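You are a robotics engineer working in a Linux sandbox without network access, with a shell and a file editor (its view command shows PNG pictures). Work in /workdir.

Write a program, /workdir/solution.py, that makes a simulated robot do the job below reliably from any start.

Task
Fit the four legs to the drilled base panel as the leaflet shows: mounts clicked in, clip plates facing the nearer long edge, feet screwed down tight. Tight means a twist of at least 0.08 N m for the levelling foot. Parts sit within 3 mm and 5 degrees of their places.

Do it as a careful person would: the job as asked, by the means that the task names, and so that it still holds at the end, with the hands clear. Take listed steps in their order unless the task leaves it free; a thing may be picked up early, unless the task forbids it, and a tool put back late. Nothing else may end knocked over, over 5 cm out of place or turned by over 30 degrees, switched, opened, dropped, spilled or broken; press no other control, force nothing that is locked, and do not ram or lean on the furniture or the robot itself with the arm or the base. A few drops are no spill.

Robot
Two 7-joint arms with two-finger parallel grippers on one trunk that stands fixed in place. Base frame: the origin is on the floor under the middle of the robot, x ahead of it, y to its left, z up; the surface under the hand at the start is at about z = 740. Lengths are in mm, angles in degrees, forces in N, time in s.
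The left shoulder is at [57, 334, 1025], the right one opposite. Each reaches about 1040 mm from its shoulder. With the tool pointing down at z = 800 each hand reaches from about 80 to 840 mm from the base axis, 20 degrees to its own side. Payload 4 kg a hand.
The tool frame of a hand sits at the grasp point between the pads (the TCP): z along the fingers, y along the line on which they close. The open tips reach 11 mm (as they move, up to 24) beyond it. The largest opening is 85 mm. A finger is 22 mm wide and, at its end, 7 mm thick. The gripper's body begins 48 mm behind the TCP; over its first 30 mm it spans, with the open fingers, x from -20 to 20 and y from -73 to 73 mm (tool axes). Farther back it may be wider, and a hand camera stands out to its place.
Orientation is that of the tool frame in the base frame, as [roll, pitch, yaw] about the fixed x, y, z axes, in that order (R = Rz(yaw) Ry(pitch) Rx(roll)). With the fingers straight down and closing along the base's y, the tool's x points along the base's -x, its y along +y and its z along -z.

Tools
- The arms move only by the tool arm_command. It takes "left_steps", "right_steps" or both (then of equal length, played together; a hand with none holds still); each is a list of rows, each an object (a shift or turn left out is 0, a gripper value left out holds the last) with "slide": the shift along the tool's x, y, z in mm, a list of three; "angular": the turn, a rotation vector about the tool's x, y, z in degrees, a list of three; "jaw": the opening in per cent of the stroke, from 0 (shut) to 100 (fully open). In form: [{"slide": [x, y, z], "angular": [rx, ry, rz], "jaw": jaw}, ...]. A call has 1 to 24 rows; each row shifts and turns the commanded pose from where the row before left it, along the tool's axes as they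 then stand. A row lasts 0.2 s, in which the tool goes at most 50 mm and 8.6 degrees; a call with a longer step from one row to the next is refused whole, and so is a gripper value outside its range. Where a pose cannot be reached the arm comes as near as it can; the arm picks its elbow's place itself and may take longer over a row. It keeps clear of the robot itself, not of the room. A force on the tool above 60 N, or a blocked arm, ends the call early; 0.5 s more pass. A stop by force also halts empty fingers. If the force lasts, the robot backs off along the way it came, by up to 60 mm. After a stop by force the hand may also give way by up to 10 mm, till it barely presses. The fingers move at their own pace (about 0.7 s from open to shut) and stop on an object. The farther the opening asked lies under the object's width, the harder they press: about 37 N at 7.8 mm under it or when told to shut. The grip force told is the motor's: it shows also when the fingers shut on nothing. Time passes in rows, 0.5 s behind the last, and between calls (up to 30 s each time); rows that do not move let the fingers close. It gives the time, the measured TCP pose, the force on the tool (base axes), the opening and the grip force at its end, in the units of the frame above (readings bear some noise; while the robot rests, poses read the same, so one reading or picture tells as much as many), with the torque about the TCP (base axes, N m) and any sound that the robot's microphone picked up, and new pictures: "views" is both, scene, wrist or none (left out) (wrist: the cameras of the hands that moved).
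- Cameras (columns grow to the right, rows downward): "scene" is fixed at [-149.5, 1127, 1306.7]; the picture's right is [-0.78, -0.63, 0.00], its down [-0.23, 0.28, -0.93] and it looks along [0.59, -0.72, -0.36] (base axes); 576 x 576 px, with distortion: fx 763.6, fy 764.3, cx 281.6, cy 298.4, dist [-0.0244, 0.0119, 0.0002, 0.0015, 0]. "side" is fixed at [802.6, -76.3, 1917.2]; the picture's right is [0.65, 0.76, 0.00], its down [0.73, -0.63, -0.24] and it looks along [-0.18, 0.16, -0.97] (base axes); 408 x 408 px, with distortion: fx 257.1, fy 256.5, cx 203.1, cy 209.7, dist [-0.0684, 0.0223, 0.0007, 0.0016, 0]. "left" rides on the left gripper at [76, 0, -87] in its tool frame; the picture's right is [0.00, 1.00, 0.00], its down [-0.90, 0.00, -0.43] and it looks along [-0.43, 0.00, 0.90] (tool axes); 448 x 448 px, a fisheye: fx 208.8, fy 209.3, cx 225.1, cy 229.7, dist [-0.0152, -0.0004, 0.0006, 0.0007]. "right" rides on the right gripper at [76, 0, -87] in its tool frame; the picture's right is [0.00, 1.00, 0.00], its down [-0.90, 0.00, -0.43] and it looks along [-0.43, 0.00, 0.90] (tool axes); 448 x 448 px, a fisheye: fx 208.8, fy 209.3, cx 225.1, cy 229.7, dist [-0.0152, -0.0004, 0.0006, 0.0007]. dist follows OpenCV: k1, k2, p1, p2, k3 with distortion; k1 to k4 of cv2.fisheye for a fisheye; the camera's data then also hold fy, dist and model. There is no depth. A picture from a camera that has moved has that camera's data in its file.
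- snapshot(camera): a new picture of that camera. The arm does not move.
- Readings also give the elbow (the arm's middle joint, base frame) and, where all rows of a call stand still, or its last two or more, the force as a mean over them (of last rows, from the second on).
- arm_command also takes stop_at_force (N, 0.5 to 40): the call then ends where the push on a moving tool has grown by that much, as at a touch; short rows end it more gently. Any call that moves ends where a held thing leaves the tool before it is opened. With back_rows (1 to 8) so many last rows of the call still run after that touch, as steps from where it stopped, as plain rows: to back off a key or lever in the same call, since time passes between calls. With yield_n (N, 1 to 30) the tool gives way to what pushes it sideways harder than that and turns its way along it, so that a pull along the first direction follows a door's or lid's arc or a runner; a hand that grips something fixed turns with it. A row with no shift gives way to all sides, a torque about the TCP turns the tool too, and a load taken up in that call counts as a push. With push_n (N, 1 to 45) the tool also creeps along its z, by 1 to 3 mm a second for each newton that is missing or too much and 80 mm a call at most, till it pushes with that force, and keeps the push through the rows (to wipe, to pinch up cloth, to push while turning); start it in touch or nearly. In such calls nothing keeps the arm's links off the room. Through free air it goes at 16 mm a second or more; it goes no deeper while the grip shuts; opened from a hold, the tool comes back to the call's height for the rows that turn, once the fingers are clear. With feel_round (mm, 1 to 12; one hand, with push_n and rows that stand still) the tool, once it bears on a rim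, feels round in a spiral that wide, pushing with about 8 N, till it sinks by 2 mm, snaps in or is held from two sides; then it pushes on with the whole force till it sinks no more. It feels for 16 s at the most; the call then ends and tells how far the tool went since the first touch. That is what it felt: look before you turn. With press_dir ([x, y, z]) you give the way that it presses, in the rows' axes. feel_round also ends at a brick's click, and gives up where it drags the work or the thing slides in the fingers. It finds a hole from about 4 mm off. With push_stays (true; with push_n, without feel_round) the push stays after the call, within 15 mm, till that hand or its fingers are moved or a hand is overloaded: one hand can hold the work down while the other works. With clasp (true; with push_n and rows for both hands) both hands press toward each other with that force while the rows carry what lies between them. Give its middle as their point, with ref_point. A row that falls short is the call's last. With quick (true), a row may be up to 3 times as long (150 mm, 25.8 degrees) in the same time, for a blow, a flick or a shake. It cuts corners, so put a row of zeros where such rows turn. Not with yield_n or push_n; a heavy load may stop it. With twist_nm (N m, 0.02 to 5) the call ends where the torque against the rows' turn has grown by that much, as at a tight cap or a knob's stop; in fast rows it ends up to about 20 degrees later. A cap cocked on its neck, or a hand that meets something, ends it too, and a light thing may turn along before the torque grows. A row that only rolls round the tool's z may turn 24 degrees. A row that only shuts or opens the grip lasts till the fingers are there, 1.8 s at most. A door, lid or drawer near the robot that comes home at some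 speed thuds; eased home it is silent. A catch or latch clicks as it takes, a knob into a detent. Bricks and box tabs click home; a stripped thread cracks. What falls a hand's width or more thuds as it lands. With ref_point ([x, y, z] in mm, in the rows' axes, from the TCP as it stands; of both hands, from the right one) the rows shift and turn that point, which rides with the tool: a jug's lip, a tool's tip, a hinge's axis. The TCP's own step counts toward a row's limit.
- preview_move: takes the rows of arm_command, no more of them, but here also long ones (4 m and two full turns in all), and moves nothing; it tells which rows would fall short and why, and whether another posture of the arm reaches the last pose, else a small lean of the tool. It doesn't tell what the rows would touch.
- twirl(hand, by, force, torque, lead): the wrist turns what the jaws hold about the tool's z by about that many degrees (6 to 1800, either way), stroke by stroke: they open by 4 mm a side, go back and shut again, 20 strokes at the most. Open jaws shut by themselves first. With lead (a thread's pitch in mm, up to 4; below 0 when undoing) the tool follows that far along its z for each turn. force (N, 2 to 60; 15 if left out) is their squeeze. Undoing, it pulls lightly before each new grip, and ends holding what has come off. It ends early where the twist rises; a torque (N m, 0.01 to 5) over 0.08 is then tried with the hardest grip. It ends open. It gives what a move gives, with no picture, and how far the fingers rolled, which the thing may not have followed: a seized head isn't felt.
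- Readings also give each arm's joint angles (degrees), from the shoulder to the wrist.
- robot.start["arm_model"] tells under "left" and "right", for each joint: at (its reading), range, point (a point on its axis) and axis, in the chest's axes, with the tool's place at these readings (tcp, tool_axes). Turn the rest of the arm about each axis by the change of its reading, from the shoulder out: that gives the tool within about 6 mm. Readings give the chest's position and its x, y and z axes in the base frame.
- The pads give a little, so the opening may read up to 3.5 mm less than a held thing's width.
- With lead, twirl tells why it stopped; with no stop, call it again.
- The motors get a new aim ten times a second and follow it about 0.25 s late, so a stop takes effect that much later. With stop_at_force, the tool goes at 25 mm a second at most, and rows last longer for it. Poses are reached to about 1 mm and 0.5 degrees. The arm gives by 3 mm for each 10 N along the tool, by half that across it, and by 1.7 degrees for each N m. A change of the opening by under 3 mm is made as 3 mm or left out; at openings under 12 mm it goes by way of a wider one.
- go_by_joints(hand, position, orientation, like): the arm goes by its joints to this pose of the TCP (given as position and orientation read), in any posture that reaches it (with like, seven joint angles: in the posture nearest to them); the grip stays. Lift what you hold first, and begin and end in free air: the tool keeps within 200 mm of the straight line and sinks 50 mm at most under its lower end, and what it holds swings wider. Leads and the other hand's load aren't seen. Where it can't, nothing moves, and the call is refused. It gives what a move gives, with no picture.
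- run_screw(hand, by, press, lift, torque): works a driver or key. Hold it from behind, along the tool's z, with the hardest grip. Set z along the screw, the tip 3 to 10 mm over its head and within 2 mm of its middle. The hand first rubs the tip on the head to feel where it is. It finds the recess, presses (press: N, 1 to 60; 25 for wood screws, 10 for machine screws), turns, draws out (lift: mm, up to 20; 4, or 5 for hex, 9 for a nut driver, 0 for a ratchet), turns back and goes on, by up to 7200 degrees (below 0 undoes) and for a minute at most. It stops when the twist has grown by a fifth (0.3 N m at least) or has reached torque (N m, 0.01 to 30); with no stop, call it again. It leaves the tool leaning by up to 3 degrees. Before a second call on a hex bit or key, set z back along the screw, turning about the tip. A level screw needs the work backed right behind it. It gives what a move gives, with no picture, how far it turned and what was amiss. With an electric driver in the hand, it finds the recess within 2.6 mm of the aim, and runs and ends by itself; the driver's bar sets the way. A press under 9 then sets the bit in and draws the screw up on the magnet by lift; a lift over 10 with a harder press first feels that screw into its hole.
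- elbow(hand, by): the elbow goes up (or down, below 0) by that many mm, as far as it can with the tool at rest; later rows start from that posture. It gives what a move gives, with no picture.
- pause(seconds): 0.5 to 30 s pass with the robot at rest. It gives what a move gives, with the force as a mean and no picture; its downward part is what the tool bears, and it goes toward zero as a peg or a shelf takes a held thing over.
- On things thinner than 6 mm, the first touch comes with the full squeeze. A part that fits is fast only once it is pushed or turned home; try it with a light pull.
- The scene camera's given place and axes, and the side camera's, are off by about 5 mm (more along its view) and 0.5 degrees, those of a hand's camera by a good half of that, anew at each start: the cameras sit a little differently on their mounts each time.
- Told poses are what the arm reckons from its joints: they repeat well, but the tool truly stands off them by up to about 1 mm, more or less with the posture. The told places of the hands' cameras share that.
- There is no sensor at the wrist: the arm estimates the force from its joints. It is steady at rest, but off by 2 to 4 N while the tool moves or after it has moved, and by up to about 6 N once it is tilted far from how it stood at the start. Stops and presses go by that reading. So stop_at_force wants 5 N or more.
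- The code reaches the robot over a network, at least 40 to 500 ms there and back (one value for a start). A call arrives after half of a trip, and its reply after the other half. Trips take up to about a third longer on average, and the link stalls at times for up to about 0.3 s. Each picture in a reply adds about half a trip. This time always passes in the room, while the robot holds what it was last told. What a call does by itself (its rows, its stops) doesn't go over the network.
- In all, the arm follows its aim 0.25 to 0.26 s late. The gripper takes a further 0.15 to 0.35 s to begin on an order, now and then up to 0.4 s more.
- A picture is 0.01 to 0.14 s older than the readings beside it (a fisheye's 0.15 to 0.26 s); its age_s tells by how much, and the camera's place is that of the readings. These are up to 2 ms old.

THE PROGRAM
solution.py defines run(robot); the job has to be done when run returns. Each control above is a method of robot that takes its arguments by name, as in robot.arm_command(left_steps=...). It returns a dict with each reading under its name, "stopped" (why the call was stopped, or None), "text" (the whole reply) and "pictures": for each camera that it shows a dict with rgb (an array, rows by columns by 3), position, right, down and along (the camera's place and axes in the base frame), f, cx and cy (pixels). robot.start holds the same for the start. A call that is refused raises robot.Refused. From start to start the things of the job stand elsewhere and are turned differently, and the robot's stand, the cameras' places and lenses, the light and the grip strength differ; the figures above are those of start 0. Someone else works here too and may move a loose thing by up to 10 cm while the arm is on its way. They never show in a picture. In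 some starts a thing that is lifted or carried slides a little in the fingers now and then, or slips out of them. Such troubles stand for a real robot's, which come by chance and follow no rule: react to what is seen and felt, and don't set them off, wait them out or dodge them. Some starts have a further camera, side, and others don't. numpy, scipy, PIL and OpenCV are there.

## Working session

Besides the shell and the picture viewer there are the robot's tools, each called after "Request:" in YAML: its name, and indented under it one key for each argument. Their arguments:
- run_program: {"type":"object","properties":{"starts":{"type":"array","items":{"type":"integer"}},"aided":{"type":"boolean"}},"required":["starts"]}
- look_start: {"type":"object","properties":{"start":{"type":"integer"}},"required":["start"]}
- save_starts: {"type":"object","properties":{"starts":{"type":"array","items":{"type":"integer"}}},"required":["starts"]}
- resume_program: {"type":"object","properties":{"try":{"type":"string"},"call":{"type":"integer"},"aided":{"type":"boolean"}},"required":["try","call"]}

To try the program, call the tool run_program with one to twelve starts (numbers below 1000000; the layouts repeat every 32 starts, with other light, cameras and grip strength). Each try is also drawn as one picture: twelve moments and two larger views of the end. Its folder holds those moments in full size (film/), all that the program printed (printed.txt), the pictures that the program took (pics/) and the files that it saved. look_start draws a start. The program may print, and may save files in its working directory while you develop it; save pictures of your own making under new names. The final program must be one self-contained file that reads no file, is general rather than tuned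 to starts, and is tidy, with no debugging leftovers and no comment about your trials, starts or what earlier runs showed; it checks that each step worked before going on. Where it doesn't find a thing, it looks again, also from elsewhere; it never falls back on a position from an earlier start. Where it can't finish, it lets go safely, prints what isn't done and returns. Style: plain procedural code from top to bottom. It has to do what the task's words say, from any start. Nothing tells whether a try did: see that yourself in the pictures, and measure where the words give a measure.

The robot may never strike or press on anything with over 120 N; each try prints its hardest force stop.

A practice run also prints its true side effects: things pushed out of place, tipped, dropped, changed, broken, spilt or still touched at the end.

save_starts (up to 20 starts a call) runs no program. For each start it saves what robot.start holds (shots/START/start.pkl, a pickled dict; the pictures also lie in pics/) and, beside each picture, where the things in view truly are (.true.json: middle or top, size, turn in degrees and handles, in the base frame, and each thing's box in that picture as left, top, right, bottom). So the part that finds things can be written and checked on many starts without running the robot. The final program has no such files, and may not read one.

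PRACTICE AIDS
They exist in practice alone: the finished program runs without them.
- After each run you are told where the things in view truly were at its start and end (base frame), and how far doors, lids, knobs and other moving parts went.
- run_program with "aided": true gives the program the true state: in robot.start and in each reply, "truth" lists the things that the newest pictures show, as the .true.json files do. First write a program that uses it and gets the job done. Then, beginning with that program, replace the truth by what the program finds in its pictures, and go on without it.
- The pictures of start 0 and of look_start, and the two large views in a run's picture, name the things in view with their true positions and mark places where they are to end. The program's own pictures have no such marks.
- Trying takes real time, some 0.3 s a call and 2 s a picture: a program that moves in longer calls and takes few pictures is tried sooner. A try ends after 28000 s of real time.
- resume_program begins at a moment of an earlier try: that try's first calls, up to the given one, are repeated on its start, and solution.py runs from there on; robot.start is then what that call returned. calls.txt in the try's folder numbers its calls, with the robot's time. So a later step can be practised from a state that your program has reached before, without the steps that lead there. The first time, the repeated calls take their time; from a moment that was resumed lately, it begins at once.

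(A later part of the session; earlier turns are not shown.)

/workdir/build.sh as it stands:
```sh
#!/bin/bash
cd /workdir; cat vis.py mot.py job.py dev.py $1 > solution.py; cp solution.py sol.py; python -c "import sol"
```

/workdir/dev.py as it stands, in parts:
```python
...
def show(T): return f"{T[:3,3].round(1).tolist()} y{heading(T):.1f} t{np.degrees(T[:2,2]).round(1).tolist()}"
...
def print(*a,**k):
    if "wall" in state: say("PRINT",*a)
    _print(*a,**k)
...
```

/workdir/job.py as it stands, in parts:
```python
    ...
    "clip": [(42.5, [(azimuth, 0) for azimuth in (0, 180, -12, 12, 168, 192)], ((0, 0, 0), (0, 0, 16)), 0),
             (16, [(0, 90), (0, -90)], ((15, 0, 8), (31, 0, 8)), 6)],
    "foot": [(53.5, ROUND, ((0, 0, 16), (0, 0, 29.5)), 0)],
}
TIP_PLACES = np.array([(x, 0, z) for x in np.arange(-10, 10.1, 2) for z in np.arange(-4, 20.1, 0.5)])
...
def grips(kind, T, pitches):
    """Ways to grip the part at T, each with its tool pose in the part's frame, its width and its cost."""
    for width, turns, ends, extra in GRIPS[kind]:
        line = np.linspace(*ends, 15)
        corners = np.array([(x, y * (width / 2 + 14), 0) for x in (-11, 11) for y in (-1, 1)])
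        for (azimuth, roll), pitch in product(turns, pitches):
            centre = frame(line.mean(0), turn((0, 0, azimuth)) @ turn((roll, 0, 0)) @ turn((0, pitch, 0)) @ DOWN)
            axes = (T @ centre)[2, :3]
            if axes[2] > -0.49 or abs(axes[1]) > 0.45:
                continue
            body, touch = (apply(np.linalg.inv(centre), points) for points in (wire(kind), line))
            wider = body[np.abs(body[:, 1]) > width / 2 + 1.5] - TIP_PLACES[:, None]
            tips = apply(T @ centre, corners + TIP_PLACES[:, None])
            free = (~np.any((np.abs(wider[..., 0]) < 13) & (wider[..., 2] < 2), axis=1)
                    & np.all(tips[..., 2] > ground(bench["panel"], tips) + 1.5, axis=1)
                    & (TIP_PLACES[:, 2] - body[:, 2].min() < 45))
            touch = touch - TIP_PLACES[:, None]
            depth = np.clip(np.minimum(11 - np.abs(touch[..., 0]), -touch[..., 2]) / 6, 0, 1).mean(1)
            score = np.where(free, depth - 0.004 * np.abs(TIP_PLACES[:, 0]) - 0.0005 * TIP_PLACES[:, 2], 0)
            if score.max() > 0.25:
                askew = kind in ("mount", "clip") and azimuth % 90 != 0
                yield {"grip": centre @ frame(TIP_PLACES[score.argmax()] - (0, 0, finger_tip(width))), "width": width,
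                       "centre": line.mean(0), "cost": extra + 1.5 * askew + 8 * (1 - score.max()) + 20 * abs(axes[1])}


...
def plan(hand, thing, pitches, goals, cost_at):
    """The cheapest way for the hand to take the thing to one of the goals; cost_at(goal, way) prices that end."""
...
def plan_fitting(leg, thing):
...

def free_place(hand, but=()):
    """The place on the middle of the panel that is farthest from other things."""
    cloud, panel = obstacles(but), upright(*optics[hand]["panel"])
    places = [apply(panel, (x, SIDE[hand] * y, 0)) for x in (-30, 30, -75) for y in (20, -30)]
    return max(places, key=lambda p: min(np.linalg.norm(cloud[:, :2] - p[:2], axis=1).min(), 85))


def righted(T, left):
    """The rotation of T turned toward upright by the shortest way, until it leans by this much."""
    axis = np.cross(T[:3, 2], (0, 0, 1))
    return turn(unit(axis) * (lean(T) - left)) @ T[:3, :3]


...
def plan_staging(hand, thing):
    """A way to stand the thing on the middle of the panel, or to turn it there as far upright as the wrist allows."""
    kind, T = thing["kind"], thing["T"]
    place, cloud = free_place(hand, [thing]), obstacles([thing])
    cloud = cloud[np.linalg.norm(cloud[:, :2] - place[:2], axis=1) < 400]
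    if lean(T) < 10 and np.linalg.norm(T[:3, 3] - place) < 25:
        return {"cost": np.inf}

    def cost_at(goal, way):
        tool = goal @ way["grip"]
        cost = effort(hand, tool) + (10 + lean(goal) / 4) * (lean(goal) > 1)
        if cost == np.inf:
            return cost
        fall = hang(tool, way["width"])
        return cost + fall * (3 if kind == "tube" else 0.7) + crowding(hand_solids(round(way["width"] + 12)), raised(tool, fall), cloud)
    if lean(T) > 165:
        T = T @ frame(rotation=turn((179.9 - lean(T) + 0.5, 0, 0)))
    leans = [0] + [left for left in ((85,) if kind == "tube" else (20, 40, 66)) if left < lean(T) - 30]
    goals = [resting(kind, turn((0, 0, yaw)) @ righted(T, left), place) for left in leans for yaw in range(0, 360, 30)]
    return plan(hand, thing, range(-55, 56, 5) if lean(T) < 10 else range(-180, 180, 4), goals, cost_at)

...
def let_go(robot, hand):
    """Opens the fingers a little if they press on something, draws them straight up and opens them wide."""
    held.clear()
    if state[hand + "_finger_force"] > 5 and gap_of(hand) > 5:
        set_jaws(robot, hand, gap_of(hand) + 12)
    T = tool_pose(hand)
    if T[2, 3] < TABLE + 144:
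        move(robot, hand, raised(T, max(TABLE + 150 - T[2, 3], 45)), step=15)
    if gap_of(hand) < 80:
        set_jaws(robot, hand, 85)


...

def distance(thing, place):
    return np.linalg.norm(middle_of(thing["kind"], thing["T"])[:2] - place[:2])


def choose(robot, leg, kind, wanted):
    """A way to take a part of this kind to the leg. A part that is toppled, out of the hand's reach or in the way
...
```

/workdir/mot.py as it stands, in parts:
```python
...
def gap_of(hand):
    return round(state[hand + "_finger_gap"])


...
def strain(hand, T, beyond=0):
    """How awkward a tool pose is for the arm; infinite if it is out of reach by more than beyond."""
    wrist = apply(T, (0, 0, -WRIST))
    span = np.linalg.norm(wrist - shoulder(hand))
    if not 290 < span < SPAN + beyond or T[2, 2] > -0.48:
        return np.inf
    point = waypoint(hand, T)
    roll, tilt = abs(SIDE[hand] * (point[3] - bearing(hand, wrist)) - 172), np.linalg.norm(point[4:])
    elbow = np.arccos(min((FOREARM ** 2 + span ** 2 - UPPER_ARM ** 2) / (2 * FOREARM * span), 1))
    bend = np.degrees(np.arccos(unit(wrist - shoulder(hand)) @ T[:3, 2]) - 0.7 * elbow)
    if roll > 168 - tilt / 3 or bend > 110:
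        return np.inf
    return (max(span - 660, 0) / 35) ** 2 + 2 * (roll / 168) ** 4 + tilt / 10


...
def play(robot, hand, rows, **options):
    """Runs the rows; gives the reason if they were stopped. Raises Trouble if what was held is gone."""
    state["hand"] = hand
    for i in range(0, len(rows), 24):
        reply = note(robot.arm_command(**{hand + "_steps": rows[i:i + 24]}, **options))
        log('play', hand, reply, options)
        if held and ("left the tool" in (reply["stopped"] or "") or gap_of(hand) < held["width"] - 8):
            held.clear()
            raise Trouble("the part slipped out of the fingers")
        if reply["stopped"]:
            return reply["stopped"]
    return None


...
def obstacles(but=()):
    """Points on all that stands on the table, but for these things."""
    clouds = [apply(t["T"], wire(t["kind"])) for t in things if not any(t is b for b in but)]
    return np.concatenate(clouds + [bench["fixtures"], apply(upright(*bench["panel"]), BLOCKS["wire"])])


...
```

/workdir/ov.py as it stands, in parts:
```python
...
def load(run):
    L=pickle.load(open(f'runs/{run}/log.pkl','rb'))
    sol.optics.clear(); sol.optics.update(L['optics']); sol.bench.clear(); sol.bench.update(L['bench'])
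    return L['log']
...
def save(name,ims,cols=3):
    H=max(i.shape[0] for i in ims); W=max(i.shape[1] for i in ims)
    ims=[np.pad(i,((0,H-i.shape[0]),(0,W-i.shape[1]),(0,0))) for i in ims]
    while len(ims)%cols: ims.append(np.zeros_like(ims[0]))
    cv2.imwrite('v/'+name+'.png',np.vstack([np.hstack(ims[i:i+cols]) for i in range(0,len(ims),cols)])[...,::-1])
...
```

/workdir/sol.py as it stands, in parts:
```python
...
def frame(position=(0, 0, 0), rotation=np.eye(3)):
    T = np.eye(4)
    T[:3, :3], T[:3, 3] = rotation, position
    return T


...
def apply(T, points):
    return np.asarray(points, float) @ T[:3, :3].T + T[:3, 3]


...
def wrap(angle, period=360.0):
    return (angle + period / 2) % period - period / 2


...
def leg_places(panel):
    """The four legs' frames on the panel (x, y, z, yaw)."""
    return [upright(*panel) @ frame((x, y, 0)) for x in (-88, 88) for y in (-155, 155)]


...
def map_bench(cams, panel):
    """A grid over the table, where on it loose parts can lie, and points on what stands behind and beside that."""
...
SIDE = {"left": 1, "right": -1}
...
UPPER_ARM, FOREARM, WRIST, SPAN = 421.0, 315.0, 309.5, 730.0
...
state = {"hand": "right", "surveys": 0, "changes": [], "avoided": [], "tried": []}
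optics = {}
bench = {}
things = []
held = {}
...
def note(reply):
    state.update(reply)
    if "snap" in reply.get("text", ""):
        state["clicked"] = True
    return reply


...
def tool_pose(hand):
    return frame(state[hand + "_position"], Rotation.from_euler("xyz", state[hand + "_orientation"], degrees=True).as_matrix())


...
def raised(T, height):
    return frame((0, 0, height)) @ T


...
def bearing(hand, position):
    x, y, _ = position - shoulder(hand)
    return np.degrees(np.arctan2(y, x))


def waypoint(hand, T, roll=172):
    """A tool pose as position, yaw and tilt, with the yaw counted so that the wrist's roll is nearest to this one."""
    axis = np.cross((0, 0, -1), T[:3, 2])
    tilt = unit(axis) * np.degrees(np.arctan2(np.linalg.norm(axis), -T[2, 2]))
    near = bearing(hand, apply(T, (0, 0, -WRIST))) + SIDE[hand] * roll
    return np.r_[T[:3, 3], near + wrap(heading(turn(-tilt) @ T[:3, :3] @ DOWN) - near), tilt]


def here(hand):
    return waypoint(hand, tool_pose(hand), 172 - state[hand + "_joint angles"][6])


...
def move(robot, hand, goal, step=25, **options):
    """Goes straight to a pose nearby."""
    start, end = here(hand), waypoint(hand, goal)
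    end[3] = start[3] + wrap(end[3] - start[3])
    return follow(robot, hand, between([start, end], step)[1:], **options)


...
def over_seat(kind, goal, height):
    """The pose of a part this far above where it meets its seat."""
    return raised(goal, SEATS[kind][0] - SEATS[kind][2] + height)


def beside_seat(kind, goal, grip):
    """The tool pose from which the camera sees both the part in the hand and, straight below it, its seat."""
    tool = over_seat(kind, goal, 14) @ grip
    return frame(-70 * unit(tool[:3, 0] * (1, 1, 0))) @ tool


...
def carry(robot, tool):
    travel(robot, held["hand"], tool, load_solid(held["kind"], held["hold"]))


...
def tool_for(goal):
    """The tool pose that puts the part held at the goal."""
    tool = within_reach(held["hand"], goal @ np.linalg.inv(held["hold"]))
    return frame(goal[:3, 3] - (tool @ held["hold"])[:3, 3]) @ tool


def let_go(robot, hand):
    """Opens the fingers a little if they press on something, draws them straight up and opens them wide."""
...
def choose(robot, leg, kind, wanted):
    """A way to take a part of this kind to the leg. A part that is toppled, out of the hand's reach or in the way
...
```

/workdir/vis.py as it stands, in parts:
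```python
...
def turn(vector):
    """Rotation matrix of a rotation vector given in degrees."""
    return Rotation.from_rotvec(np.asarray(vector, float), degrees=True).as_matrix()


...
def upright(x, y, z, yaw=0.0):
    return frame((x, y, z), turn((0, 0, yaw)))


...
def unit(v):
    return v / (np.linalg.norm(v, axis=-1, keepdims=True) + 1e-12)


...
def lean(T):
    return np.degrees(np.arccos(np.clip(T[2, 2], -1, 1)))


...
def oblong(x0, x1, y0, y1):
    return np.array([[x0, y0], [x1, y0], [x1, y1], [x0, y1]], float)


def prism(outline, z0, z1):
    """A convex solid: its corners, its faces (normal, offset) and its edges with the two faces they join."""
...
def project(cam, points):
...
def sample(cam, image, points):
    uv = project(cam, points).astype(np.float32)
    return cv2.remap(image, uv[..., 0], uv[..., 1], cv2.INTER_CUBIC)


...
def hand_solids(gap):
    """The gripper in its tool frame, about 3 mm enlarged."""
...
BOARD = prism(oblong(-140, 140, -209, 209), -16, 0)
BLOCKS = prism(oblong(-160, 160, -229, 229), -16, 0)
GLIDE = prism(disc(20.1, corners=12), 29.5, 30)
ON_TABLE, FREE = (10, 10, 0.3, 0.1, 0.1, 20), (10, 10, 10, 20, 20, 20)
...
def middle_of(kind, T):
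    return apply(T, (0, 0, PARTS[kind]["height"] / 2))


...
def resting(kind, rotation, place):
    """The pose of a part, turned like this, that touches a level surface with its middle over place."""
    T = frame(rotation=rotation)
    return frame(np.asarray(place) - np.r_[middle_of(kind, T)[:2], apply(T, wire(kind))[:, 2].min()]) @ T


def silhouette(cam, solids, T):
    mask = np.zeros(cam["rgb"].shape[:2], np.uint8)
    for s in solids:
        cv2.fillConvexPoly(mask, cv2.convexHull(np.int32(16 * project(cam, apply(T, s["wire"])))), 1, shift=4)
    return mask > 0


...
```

```bash
cd /workdir && python - <<'E'
import re
s=open('job.py').read()
s=s.replace('''    axis = np.cross(T[:3, 2], (0, 0, 1))
    return turn(unit(axis)''','''    axis = np.cross(T[:3, 2], (0, 0, 1)) + 1e-6 * T[:3, 0]
    return turn(unit(axis)''')
old=s[s.index("    if lean(T) > 165:\n        T = T @"):s.index("    return plan(hand, thing, range(-55")]
new='''    leans = [0] + [left for left in (20, 40, 68) if left < lean(T) - 30 and kind != "tube"]
    rotations = [righted(T, left) @ turn((0, 0, spin)) for left in leans
                 for spin in range(0, 360, 30 if left and lean(T) > 165 else 360)]
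    if lean(T) > 30 and distance(thing, place) > 90:
        rotations.append(T[:3, :3])
    goals = [resting(kind, turn((0, 0, yaw)) @ rotation, place) for rotation in rotations for yaw in range(0, 360, 30)]
'''
s=s.replace(old,new)
d='''def distance(thing, place):
    return np.linalg.norm(middle_of(thing["kind"], thing["T"])[:2] - place[:2])


'''
s=s.replace(d,'')
s=s.replace("def free_place(hand",d+"def free_place(hand")
open('job.py','w').write(s)
s=open('mot.py').read()
s=s.replace("2 * (roll / 168) ** 4 + tilt / 10","2 * (roll / 168) ** 4 + tilt / 20 + (tilt / 40) ** 4")
open('mot.py','w').write(s)
E
./build.sh; cat t11.py | head -40; OMP_NUM_THREADS=1 timeout 550 python t30.py
```

```text
import pickle,sys,numpy as np,cv2
from sol import *
D=pickle.load(open('survey.pkl','rb'))
def pose(t):
    k=t['name'].split()[-1]; x,y,z=t['centre']; a=t['yaw']
    if k=='clip':
        a-=90; x-=6.7*np.cos(np.radians(a)); y-=6.7*np.sin(np.radians(a))
    return k,upright(x,y,740,a)
if __name__=='__main__':
  for s,d in D.items():
    R={}
    for t in d['things']:
        k,T=pose(t)
        pts={'foot':[('disc',(0,0,30))],'mount':[('plate',(28,0,13)),('plate',(-28,0,13))],'tube':[('tube',(0,0,55))],'clip':[('ring',(0,19.4,12)),('ring',(0,-19.4,12)),('web',(24,0,15))]}[k]
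        for c in d['cams']:
            if c['tag']=='cal': continue
            for n,p in pts:
                P=apply(T,[p])
                if np.linalg.norm(P[0,:2]-c['eye'][:2])<190 and not blocked(hand_solids(85),c['tool'],c['eye'],P)[0]:
                    v=sample(c,c['tones'],P[None])[0,0]; R.setdefault(n,[]).append((v[0],v[1]/(v[0]+10)))
    print(s,' '.join(f"{n}: {np.percentile(np.array(v)[:,0],[5,95]).round().astype(int)} {np.percentile(np.array(v)[:,1],[50,95]).round(2)}" for n,v in sorted(R.items())))
mount [ 0.   0.  37.6] 1.5
tube [ 0.   0.  75.8] 0.1
foot [ 0.   0.  30.5] 0.1
clip [ 0.   0.  25.2] 2.9
mount (180, 0, 0) c61 r w69 tilt60>52 L68 fall15 | c52 l w51 tilt60>52 L68 fall3 | c52 r w51 tilt60>52 L68 fall2 | c61 l w69 tilt60>52 L68 fall15 | c53 l w51 tilt60>52 L68 fall3 | c52 l w51 tilt60>52 L68 fall3 3.2s
mount (58, 0, 0) c8 l w43 tilt22>36 L0 fall0 | c8 l w43 tilt22>36 L0 fall0 | c8 l w43 tilt22>36 L0 fall0 | c8 l w43 tilt22>36 L0 fall0 | c9 l w43 tilt22>36 L0 fall0 | c20 l w43 tilt13>56 L0 fall0 1.9s
mount (0, 63, 0) c9 l w43 tilt27>36 L0 fall0 | c9 l w43 tilt31>32 L0 fall0 | c9 l w43 tilt31>32 L0 fall0 | c10 l w43 tilt27>36 L0 fall0 | c9 l w43 tilt31>32 L0 fall0 | c9 l w43 tilt31>32 L0 fall0 1.6s
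mount (101, 0, 0) c16 r w43 tilt53>48 L0 fall0 | c28 l w43 tilt29>52 L20 fall0 | c15 l w43 tilt45>56 L0 fall0 | c15 l w43 tilt53>48 L0 fall0 | c28 l w43 tilt33>48 L20 fall0 | c40 l w43 tilt20>50 L40 fall0 2.5s
mount (0, 122, 0) c33 l w43 tilt34>48 L40 fall0 | c31 l w43 tilt50>52 L20 fall0 | c31 r w43 tilt50>52 L20 fall0 | c33 l w43 tilt34>48 L40 fall0 | c31 l w43 tilt38>44 L40 fall0 | c30 l w43 tilt50>52 L20 fall0 1.9s
tube (90, 0, 0) c13 r w34 tilt50>40 L0 fall0 | c17 l w34 tilt30>60 L0 fall0 | c13 l w34 tilt42>48 L0 fall0 | c13 l w34 tilt46>44 L0 fall0 | c16 l w34 tilt34>56 L0 fall0 | c42 l w34 tilt22>22 L90 fall0 0.8s
foot (180, 0, 0) c54 r w53.5 tilt60>52 L68 fall9 | c54 r w53.5 tilt60>52 L68 fall9 | c54 r w53.5 tilt60>52 L68 fall9 | c61 l w53.5 tilt0>0 L180 fall0 | c59 r w53.5 tilt60>52 L68 fall9 | c63 l w53.5 tilt12>12 L180 fall0 4.3s
foot (42, 0, 0) c5 l w53.5 tilt18>24 L0 fall0 | c5 l w53.5 tilt22>20 L0 fall0 | c5 l w53.5 tilt22>20 L0 fall0 | c5 l w53.5 tilt22>20 L0 fall0 | c6 l w53.5 tilt22>20 L0 fall0 | c12 l w53.5 tilt10>44 L0 fall0 1.0s
foot (90, 0, 0) c11 l w53.5 tilt46>44 L0 fall0 | c13 l w53.5 tilt34>56 L0 fall0 | c11 l w53.5 tilt46>44 L0 fall0 | c11 l w53.5 tilt46>44 L0 fall0 | c13 l w53.5 tilt34>56 L0 fall0 | c34 l w53.5 tilt6>56 L40 fall0 1.7s
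clip (0, 90, 0) c18 l w42.5 tilt34>56 L0 fall8 | c17 l w42.5 tilt42>48 L0 fall8 | c18 l w42.5 tilt42>48 L0 fall8 | c19 l w42.5 tilt38>52 L0 fall8 | c17 l w42.5 tilt42>48 L0 fall8 | c17 l w42.5 tilt46>44 L0 fall9 2.4s
clip (0, -90, 0) c22 l w42.5 tilt42>48 L0 fall15 | c17 l w42.5 tilt46>44 L0 fall7 | c18 l w42.5 tilt34>56 L0 fall8 | c18 l w42.5 tilt46>44 L0 fall7 | c19 l w42.5 tilt38>52 L0 fall7 | c33 l w42.5 tilt6>56 L40 fall0 1.3s
clip (90, 0, 0) c36 l w16 tilt0>50 L40 fall1 | c36 l w16 tilt0>50 L40 fall1 | c36 l w16 tilt0>50 L40 fall1 | c36 l w16 tilt0>50 L40 fall1 | c36 l w16 tilt0>50 L40 fall1 | c38 l w16 tilt8>50 L40 fall3 0.6s
```

```bash
cd /workdir && python - <<'E'
import pickle
D=pickle.load(open('survey.pkl','rb'))
print(list(D)); d=D[0]; print(d.keys(), d['cams'][0].keys(), d['things'][0])
E
ls shots | head -40 | tr '\n' ' '; ls shots/0 shots/0/pics; cat t26.py | head -30
```

```text
[1, 13, 5, 7, 0, 12, 16, 17, 18, 19, 2, 23, 27, 31]
dict_keys(['cams', 'panel', 'things']) dict_keys(['position', 'right', 'down', 'along', 'f', 'cx', 'cy', 'fy', 'dist', 'model', 'age_s', 'rgb', 'tool', 'gap', 'hand', 'tag', 'mounting', 'white', 'T', 'eye', 'tones']) {'name': 'leg tube', 'centre': [746.0, 508.0, 782.0], 'size': [34.0, 34.0, 85.0], 'yaw': -77.0, 'tilt': 0, 'foot_top_z': [740.0, 825.0], 'box': [283, 174, 295, 186]}
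0 1 10 11 12 13 14 15 16 17 18 19 2 20 21 22 23 24 25 26 27 28 29 3 30 31 4 5 6 7 8 9 shots/0:
pics
start.pkl

shots/0/pics:
000_left.json
000_left.png
000_left.true.json
000_right.json
000_right.png
000_right.true.json
000_scene.json
000_scene.png
000_scene.true.json
000_side.json
000_side.png
000_side.true.json
from ov import *
from t20 import CEN
NM={'leg mount':'mount','leg tube':'tube','kickboard clip':'clip','levelling foot':'foot'}
S=pickle.load(open('drops.pkl','rb'))
def match(x,things):
    c=[(np.linalg.norm(apply(t['T'],CEN[t['kind']])-x['centre']),t) for t in things]
    return min(c,key=lambda c:c[0],default=(99,None))
if __name__=='__main__':
  logs={}; seen=set(); bad=[]; n=0; fp=0
  for i,s in enumerate(S):
    L=logs.setdefault(s['run'],None) or load('011_'+s['run']); logs={s['run']:L}
    nxt=next((e for e in L if e['time']>s['cams'][-1]['time']),None)
    if nxt is None or not s['truth']: continue
    s['things']=nxt['things']
    fp+=sum(min(np.linalg.norm(apply(t['T'],CEN[t['kind']])-x['centre']) for x in s['truth'])>25 for t in nxt['things'] if SIDE[s['hand']]*(t['T'][1,3]-s['bench']['panel'][1])>-90)
    for x in s['truth']:
        if x['centre'][2]<700 or SIDE[s['hand']]*(x['centre'][1]-s['bench']['panel'][1])<-90: continue
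        key=(s['run'],tuple(x['centre']))
        if key in seen: continue
        seen.add(key); d,t=match(x,nxt['things']); kind=NM[x['name']]
        dl=99 if t is None else min(abs(lean(t['T'])-x['tilt']),abs(180-lean(t['T'])-x['tilt']) if kind=='clip' else 99)
        ok=d<4 and t['kind']==kind and dl<6
        n+=bool(x['tilt'])
        if not ok: bad.append((i,x)); print(i,kind,[int(v) for v in x['centre']],x['tilt'],'->',(t['kind'],round(d),round(lean(t['T']))) if d<30 else None,end='; ')
  print('\n',n,'tilted',len(bad),'bad',fp,'false')
  pickle.dump(bad,open('bad.pkl','wb'))
  ims=[]
  for i,x in bad:
    cams=sorted(S[i]['cams'],key=lambda c:np.linalg.norm(c['eye']-x['centre'])+300*(np.linalg.norm(project(c,x['centre'])-224)>150))
    im=draw(cams[0],[],np.array(x['centre']),36,2); ims.append(label((255*(im/255.)**0.7).astype(np.uint8),f"{i} {x['tilt']}"))
```

```bash
cd /workdir && cat > t31.py <<'E'
# offline: plan and play all moves of the true layouts on a kinematic stand-in
import sys,time,pickle,json,glob
import sol
from sol import *
from t11 import pose,D
sol.log=lambda *a:None
st=pickle.load(open('shots/0/start.pkl','rb'))
class Fake:
    t=0
    def arm_command(s,**k):
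        h='left' if 'left_steps' in k else 'right'
        T=tool_pose(h); rows=k[h+'_steps']; assert 1<=len(rows)<=24
        out={'stopped':None,'text':''}
        for r in rows:
            sl,an=np.array(r.get('slide',(0,0,0))),np.array(r.get('angular',(0,0,0)))
            assert np.linalg.norm(sl)<=50 and np.linalg.norm(an)<=8.6
            T=T@frame(sl,turn(an))
            if 'jaw' in r: out[h+'_finger_gap']=r['jaw']*.85 or s.width
        s.t+=0.2*len(rows)+0.7
        out[h+'_position']=T[:3,3]; out[h+'_orientation']=Rotation.from_matrix(T[:3,:3]).as_euler('xyz',degrees=True)
        p=here(h); q=waypoint(h,T,172-state[h+'_joint angles'][6])
        out[h+'_joint angles']=[0]*6+[172-SIDE[h]*(q[3]-bearing(h,apply(T,(0,0,-WRIST))))]
        return out
for s in map(int,sys.argv[1:]):
    tr={}
    for f in glob.glob(f'shots/{s}/pics/*.true.json'):
        j=json.load(open(f)); j=j if isinstance(j,list) else j.get('things',j)
        for t in j: tr[(t['name'],tuple(t['centre']))]=t
    tr=list(tr.values()); P=[t for t in tr if 'panel' in t['name']][0]
    parts=[t for t in tr if t['name'] in('leg mount','leg tube','kickboard clip','levelling foot')]
    note(st); state.update(avoided=[],tried=[])
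    panel=np.array([*P['centre'][:2],756,wrap(P['yaw'],90)])
    bench.clear(); bench.update(map_bench(D[s]['cams'],panel) if s in D else dict(panel=panel,fixtures=np.zeros((0,3))))
    for h in SIDE: optics[h]=dict(panel=panel)
    things[:]=[dict(kind=k,T=T) for k,T in map(pose,parts)]
    R=Fake(); out=[f'n{len(things)}']; t0=time.time()
    sol.look_before_gripping=lambda *a:None
    pick0=sol.__dict__.setdefault('pick0',sol.pick_up)
    def pick(robot,way): R.width=way['width']; pick0(robot,way)
    sol.pick_up=pick
    def set_down(robot,goal):
        out.append('S'); k=held['kind']; carry(robot,raised(tool_for(goal),14)); things.append(dict(kind=k,T=goal)); let_go(robot,held['hand'])
    sol.set_down=set_down
    legs={}
    for name,index in (("near right",0),("near left",1),("far right",2),("far left",3)):
        legs[name]=dict(name=name,hand=name.split()[1],facing=180 if index<2 else 0,place=leg_places(panel)[index])
    names=["far right","near right","far left","near left"]
    to_do=[(kind,name) for kind,way in (("mount",1),("tube",-1),("clip",1),("foot",-1)) for name in names[::way]]
    while to_do:
        kind,name=to_do[0]; leg=legs[name]; wanted=sum(k==kind and legs[n]['hand']==leg['hand'] for k,n in to_do); to_do.pop(0)
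        if len(to_do)%4==3: out.append('|')
        try:
            w=choose(R,leg,kind,wanted); pick(R,w)
            carry(R,beside_seat(kind,w['goal'],np.linalg.inv(held['hold'])))
            move(R,leg['hand'],tool_for(over_seat(kind,w['goal'],3)))
            let_go(R,leg['hand']); things.append(dict(kind=kind,T=w['goal'],leg=leg))
            p=round(180-lean(w['grip'])); out.append(f"{w['cost']:.0f}"+(f"/{p}" if p else ''))
        except Trouble as e: out.append('FAIL:'+str(e)); held.clear()
    print(s,' '.join(out),f'{R.t:.0f}s cpu{time.time()-t0:.0f}',flush=True)
E
export OMP_NUM_THREADS=1; (timeout 560 python t31.py $(seq 0 15) > o1.txt 2>&1 &); timeout 560 python t31.py $(seq 16 31) > o2.txt 2>&1; sleep 15; cat o1.txt o2.txt
```

```text
Traceback (most recent call last):
  File "/workdir/t31.py", line 29, in <module>
    tr=list(tr.values()); P=[t for t in tr if 'panel' in t['name']][0]
                            ~~~~~~~~~~~~~~~~~~~~~~~~~~~~~~~~~~~~~~~^^^
IndexError: list index out of range
Traceback (most recent call last):
  File "/workdir/t31.py", line 29, in <module>
    tr=list(tr.values()); P=[t for t in tr if 'panel' in t['name']][0]
                            ~~~~~~~~~~~~~~~~~~~~~~~~~~~~~~~~~~~~~~~^^^
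IndexError: list index out of range
```

```bash
cd /workdir && python - <<'E'
import json,glob
for f in glob.glob('shots/3/pics/*.true.json'):
    j=json.load(open(f)); print(f,type(j),len(j))
    jj=j if isinstance(j,list) else j.get('things')
    seen=set()
    for t in jj:
        if t['name'] not in seen: seen.add(t['name']); print('  ',str(t)[:170])
    break
E
```

```text
shots/3/pics/000_side.true.json <class 'dict'> 2
   {'name': 'leg tube', 'centre': [834.0, 494.0, 782.0], 'size': [34.0, 34.0, 85.0], 'yaw': -35.0, 'tilt': 0, 'foot_top_z': [740.0, 825.0], 'box': [199, 91, 206, 106]}
   {'name': 'kickboard clip', 'centre': [466.0, 400.0, 748.0], 'size': [46.0, 49.0, 16.0], 'yaw': -29.0, 'tilt': 0, 'foot_top_z': [740.0, 756.0], 'box': [136, 147, 146, 158]
   {'name': 'leg mount', 'centre': [448.0, 281.0, 757.0], 'size': [70.0, 52.0, 34.0], 'yaw': 8.0, 'tilt': 0, 'foot_top_z': [740.0, 774.0], 'box': [138, 167, 157, 184]}
   {'name': 'levelling foot', 'centre': [715.0, 528.0, 755.0], 'size': [54.0, 54.0, 30.0], 'yaw': -60.0, 'tilt': 0, 'foot_top_z': [740.0, 770.0], 'box': [171, 101, 182, 112]
```

```bash
cd /workdir && python - <<'E'
import pickle
P=pickle.load(open('panels.pkl','rb')); print(type(P), str(P)[:400])
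E
sed -i "s/tr=list(tr.values()); P=.*/tr=list(tr.values())/; s/    panel=np.array(\[\*P.*/    panel=D[s]['panel'] if s in D else np.array(PP[s][-1] if isinstance(PP[s],tuple) else PP[s])/; s/^class Fake:/PP=pickle.load(open('panels.pkl','rb'))\nclass Fake:/" t31.py
export OMP_NUM_THREADS=1; timeout 200 python t31.py 0 3
```

```text
<class 'dict'> {0: array([ 6.05045785e+02,  2.05868862e+01,  7.56000000e+02, -2.08974743e-02,
        8.80000000e+01,  1.55000000e+02]), 1: array([ 5.99417430e+02,  7.33097013e+01,  7.56000000e+02, -1.23143052e-01,
        8.80000000e+01,  1.55000000e+02]), 2: array([6.03589814e+02, 2.79763201e+01, 7.56000000e+02, 5.18386418e-02,
       8.80000000e+01, 1.55000000e+02]), 3: array([ 6.04046981e+02,  2.51474565e+01
0 n16 | 9 10 8 10 | 10 11 9 15/5 | 13 16 12 15 | 8 S 8 8 8 363s cpu16Traceback (most recent call last):
  File "/workdir/t31.py", line 47, in <module>
    legs[name]=dict(name=name,hand=name.split()[1],facing=180 if index<2 else 0,place=leg_places(panel)[index])
                                                                                      ~~~~~~~~~~^^^^^^^
  File "/workdir/sol.py", line 281, in leg_places
    return [upright(*panel) @ frame((x, y, 0)) for x in (-88, 88) for y in (-155, 155)]
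            ~~~~~~~^^^^^^^^
TypeError: upright() takes from 3 to 4 positional arguments but 6 were given
```

```bash
cd /workdir && sed -i "s/np.array(PP\[s\]\[-1\] if isinstance(PP\[s\],tuple) else PP\[s\])/PP[s][:4]/" t31.py
export OMP_NUM_THREADS=1; (timeout 560 python t31.py $(seq 1 16) > o1.txt 2>&1 &); timeout 560 python t31.py $(seq 17 31) > o2.txt 2>&1; sleep 25; cat o1.txt o2.txt
```

```text
1 n16 | 10 13 8 9 | 10 13/5 9 10 | 16 17 12 14 | 8 S 8 8 S 9 414s cpu20
2 n16 | 8 11 8 11 | 10 9 14/5 14/5 | 13 17 12 15 | 8 S 8 8 9 374s cpu19
3 n16 | 9 10 8 11 | 10 S 9 9 9 | 15 21 12 15 | 8 8 8 S 8 384s cpu15
4 n16 | 8 11 8 9 | 10 16/10 9 9 | 13 14 13 15 | 8 8 8 11 333s cpu12
5 n16 | 11 13 11 9 | 14/5 S 12 10 S 11 | 14 14 16 15 | 8 S 12 8 13 407s cpu18
6 n16 | 8 S 10 8 9 | 10 12 9 9 | 12 15 12 14 | 8 10 8 S 8 372s cpu16
7 n16 | 8 11 8 11 | 9 S 10 10 9 | 13 17 13 15 | 11 S 9 8 8 395s cpu19
8 n16 | 10 10 8 11 | 10 9 9 11 | 16 18 12 15 | 9 10 8 S 9 366s cpu16
9 n16 | 8 9 8 10 | 10 9 9 9 | 13 18 12 14 | S 8 S 8 8 8 414s cpu19
10 n16 | 8 10 8 18/10 | 9 10 9 9 | 12 FAIL:no clip was found that can be gripped 14 18 | 8 S 8 8 S 8 369s cpu15
11 n16 | 8 10 8 11 | 10 9 10 10 | 12 17 15 FAIL:no clip was found that can be gripped | 8 S 8 8 S 8 376s cpu16
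12 n16 | 8 21/10 8 16/5 | 10 9 9 9 | 12 15 13 16 | 8 8 10 S 8 373s cpu18
13 n16 | 10 9 8 15/5 | 10 9 9 11 | 14 17 11 16 | 9 10 9 S 11 370s cpu18
14 n16 | 10 10 8 10 | 10 S 9 9 15/10 | 15 16 12 15 | 9 8 8 S 11 396s cpu15
15 n16 | 9 9 8 10 | 10 11 9 10 | 12 18 12 14 | 8 8 8 S 8 366s cpu16
16 n16 | 9 10 8 12 | 9 9 10 9 | 13 16 12 15 | 8 8 S 8 S 8 395s cpu23
17 n16 | 9 10 9 10 | 10 10 9 S 10 | 13 13 12 15 | 8 S 8 10 S 9 386s cpu21
18 n16 | 10 11 8 9 | 12 S 9 10 11 | 16 14 12 17 | 9 S 8 8 12 379s cpu19
19 n16 | 14/5 11 9 14 | 10 12/5 9 14/5 | 17/5 14 15 15 | 8 S 10 9 S 14 382s cpu19
20 n16 | 8 9 9 S 10 | 9 9 9 11 | 13 15 13 18 | 8 8 8 8 397s cpu16
21 n16 | 8 10 8 9 | 10 15/5 9 17/10 | 12 15 12 18 | 8 11 8 10 357s cpu11
22 n16 | 8 9 8 11 | 9 13/5 10 10 | 13 15 13 16 | 8 S 8 11 S 8 384s cpu16
23 n16 | 10 10 8 11 | 10 9 10 S 12 | 15 15 12 15 | 9 10 8 11 360s cpu18
24 n16 | 9 9 8 9 | 10 9 9 10 | 14 18 13 14 | 8 8 8 10 358s cpu15
25 n16 | 8 10 9 12 | 10 9 9 12 | 14 17 12 16 | 9 S 8 8 S 9 391s cpu16
26 n16 | 8 9 8 9 | 12 13/5 10 S 9 | 12 16 12 16 | 8 S 8 8 8 402s cpu14
27 n16 | 8 10 8 11 | 10 10 10 10 | 12 15 13 16 | 8 S 8 8 11 393s cpu18
28 n16 | 8 11 8 14 | 10 11 9 12/5 | 14 15 13 19 | 9 S 8 8 S 9 399s cpu16
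29 n16 | 8 11 8 9 | 10 9 9 9 | 12 16 12 14 | S 8 S 8 9 S 8 403s cpu18
30 n16 | 9 10 8 12 | 10 9 9 10 | 12 15 12 18 | 8 S 8 8 S 8 381s cpu18
31 n16 | 8 9 8 12 | 10 9 12 S 9 | 12 14 12 14 | 8 S 8 8 8 381s cpu20
```

```bash
cd /workdir && cat > t32.py <<'E'
import sys; sys.argv=['x']
from t31 import *
for s in (10,11):
    tr={}
    for f in glob.glob(f'shots/{s}/pics/*.true.json'):
        for t in json.load(open(f))['things']: tr[(t['name'],tuple(t['centre']))]=t
    parts=[t for t in tr.values() if t['name'] in('leg mount','leg tube','kickboard clip','levelling foot')]
    note(st); panel=PP[s][:4]; bench.clear(); bench.update(panel=panel,fixtures=np.zeros((0,3)))
    for h in SIDE: optics[h]=dict(panel=panel)
    things[:]=[dict(kind=k,T=T) for k,T in map(pose,parts) if k in('clip','foot')]
    print(s,panel.round(),[(t['kind'],show(t['T'])) for t in things])
    for t in things:
        if t['kind']=='clip':
            h='left' if t['T'][1,3]>0 else 'right'
            legs=[dict(hand=h,facing=180 if i<2 else 0,place=leg_places(panel)[i]) for i in ((1,3) if h=='left' else (0,2))]
            print(show(t['T']),[round(plan_fitting(l,t)['cost'],1) for l in legs],[round(plan_staging(g,t)['cost'],1) for g in SIDE])
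E
OMP_NUM_THREADS=1 python t32.py
```

```text
10 [604.  23. 756.  -0.] [('clip', '[495.6, 454.7, 740.0] y169.0 t[-0.0, 0.0]'), ('clip', '[469.1, -405.4, 740.0] y54.0 t[0.0, 0.0]'), ('clip', '[686.7, 450.0, 740.0] y-180.0 t[0.0, -0.0]'), ('clip', '[448.4, -238.0, 740.0] y-9.0 t[0.0, -0.0]'), ('foot', '[650.0, 328.0, 740.0] y-133.0 t[0.0, -0.0]'), ('foot', '[708.0, -443.0, 740.0] y-97.0 t[0.0, -0.0]'), ('foot', '[774.0, 493.0, 740.0] y67.0 t[0.0, 0.0]'), ('foot', '[857.0, -378.0, 740.0] y-73.0 t[0.0, -0.0]')]
[495.6, 454.7, 740.0] y169.0 t[-0.0, 0.0] [np.float64(15.6), np.float64(13.6)] [np.float64(5.5), inf]
[469.1, -405.4, 740.0] y54.0 t[0.0, 0.0] [np.float64(13.7), np.float64(12.2)] [np.float64(19.5), np.float64(5.5)]
[686.7, 450.0, 740.0] y-180.0 t[0.0, -0.0] [np.float64(18.0), np.float64(15.3)] [np.float64(5.5), inf]
[448.4, -238.0, 740.0] y-9.0 t[0.0, -0.0] [inf, inf] [inf, inf]
11 [601.  25. 756.   0.] [('clip', '[459.7, 384.4, 740.0] y175.0 t[-0.0, 0.0]'), ('clip', '[462.6, -377.8, 740.0] y-170.0 t[0.0, -0.0]'), ('clip', '[476.7, 283.7, 740.0] y-174.0 t[0.0, -0.0]'), ('clip', '[536.5, -386.7, 740.0] y15.0 t[0.0, 0.0]'), ('foot', '[882.0, 307.0, 740.0] y178.0 t[0.0, 0.0]'), ('foot', '[659.0, -364.0, 740.0] y133.0 t[0.0, 0.0]'), ('foot', '[560.0, 397.0, 740.0] y-3.0 t[0.0, -0.0]'), ('foot', '[860.0, -294.0, 740.0] y169.0 t[0.0, 0.0]')]
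[459.7, 384.4, 740.0] y175.0 t[-0.0, 0.0] [np.float64(18.1), np.float64(15.4)] [np.float64(5.6), np.float64(17.0)]
[462.6, -377.8, 740.0] y-170.0 t[0.0, -0.0] [np.float64(17.5), np.float64(15.3)] [np.float64(17.9), np.float64(5.5)]
[476.7, 283.7, 740.0] y-174.0 t[0.0, -0.0] [inf, inf] [inf, inf]
[536.5, -386.7, 740.0] y15.0 t[0.0, 0.0] [np.float64(13.7), np.float64(12.2)] [inf, np.float64(5.5)]
```

```bash
cd /workdir && python - <<'E'
from ov import *
from t11 import D
ims=[]
for s in (0,5):
    d=D[s]; P=upright(*d['panel'])
    x,y=np.meshgrid(np.arange(-200,200,1.),np.arange(-300,300,1.),indexing='ij')
    g=apply(P,np.dstack([x,y,np.full(x.shape,-4)]))
    best=np.full(x.shape,1e9); im=np.zeros(x.shape+(3,),np.uint8)
    for c in d['cams']:
        dist=np.linalg.norm((g-c['eye'])[...,:2],axis=2)/(c['eye'][2]-740)
        uv=project(c,g); hid=silhouette(c,hand_solids(85),c['tool']).astype(np.float32)
        bad=(sample(c,hid,g)>0.1)|(np.linalg.norm(uv-224,axis=2)>205)
        dist[bad]=1e9; m=dist<best; im[m]=sample(c,c['rgb'],g)[m]; best=np.minimum(best,dist)
    ims.append(im[::-1,::-1])
save('blocks',ims,2)
E
```

```text
(no output)
```

View /workdir/v/blocks.png

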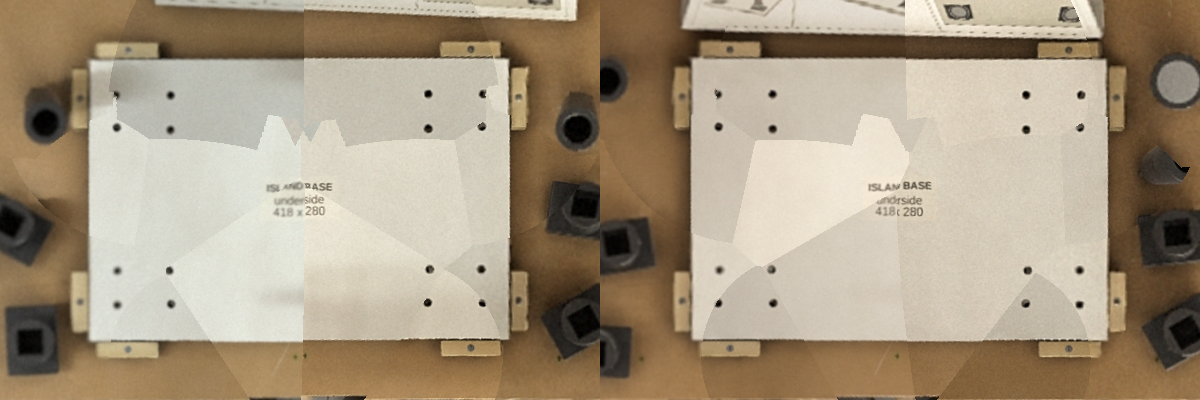

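```bash
cd /workdir && python - <<'E'
s=open('vis.py').read()
s=s.replace('''BLOCKS = prism(oblong(-160, 160, -229, 229), -16, 0)
''','''CLEATS = [prism(oblong(a * x - dx, a * x + dx, b * y - dy, b * y + dy), -16, -2)
          for x, y, dx, dy in ((149, 171, 9, 32), (102, 219, 32, 9)) for a in (-1, 1) for b in (-1, 1)]
''')
open('vis.py','w').write(s)
s=open('mot.py').read()
s=s.replace('''    return np.concatenate(clouds + [bench["fixtures"], apply(upright(*bench["panel"]), BLOCKS["wire"])])''',
'''    clouds += [apply(upright(*bench["panel"]), solid["wire"]) for solid in [BOARD] + CLEATS]
    return np.concatenate(clouds + [bench["fixtures"]])''')
s=s.replace('gap_of(hand) < held["width"] - 8)','gap_of(hand) < max(held["width"] - 8, 2))')
open('mot.py','w').write(s)
s=open('job.py').read()
s=s.replace('''             (16, [(0, 90), (0, -90)], ((15, 0, 8), (31, 0, 8)), 6)],''','''             (16, [(0, 90), (0, -90)], ((15, 0, 8), (31, 0, 8)), 6)]
    + [(7.7, [(0, 0), (180, 0)], ((0, y, 0), (0, y, 16)), 12) for y in (-17.4, 17.4)],''')
s=s.replace('''wider = body[np.abs(body[:, 1]) > width / 2 + 1.5] - TIP_PLACES[:, None]''','''wider = body[np.abs(np.abs(body[:, 1]) - width / 2 - 12) < 10.5] - TIP_PLACES[:, None]''')
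s=s.replace('''> 5 and gap_of(hand) > 5:''','''> 5 and gap_of(hand) > 1:''')
open('job.py','w').write(s)
E
./build.sh;export OMP_NUM_THREADS=1; python t32.py | cut -c1-200; python t31.py 10 11
```

```text
10 [604.  23. 756.  -0.] [('clip', '[495.6, 454.7, 740.0] y169.0 t[-0.0, 0.0]'), ('clip', '[469.1, -405.4, 740.0] y54.0 t[0.0, 0.0]'), ('clip', '[686.7, 450.0, 740.0] y-180.0 t[0.0, -0.0]'), ('clip', 
[495.6, 454.7, 740.0] y169.0 t[-0.0, 0.0] [np.float64(15.8), np.float64(13.8)] [np.float64(5.5), inf]
[469.1, -405.4, 740.0] y54.0 t[0.0, 0.0] [np.float64(13.8), np.float64(12.4)] [np.float64(19.5), np.float64(5.5)]
[686.7, 450.0, 740.0] y-180.0 t[0.0, -0.0] [np.float64(18.1), np.float64(15.5)] [np.float64(5.5), inf]
[448.4, -238.0, 740.0] y-9.0 t[0.0, -0.0] [np.float64(17.8), np.float64(15.7)] [np.float64(9.7), np.float64(8.9)]
11 [601.  25. 756.   0.] [('clip', '[459.7, 384.4, 740.0] y175.0 t[-0.0, 0.0]'), ('clip', '[462.6, -377.8, 740.0] y-170.0 t[0.0, -0.0]'), ('clip', '[476.7, 283.7, 740.0] y-174.0 t[0.0, -0.0]'), ('clip
[459.7, 384.4, 740.0] y175.0 t[-0.0, 0.0] [np.float64(18.2), np.float64(15.5)] [np.float64(5.6), np.float64(17.0)]
[462.6, -377.8, 740.0] y-170.0 t[0.0, -0.0] [np.float64(17.6), np.float64(15.5)] [np.float64(17.9), np.float64(5.5)]
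[476.7, 283.7, 740.0] y-174.0 t[0.0, -0.0] [inf, inf] [np.float64(18.1), np.float64(28.9)]
[536.5, -386.7, 740.0] y15.0 t[0.0, 0.0] [np.float64(13.8), np.float64(12.3)] [inf, np.float64(5.5)]
10 n16 | 9 11 9 19/10 | 9 10 9 9 | 12 18 14 18 | 8 S 8 8 S 8 395s cpu19
11 n16 | 9 11 9 13 | 10 9 10 10 | 12 18 15 S 16 | 8 S 8 8 S 8 447s cpu23
```

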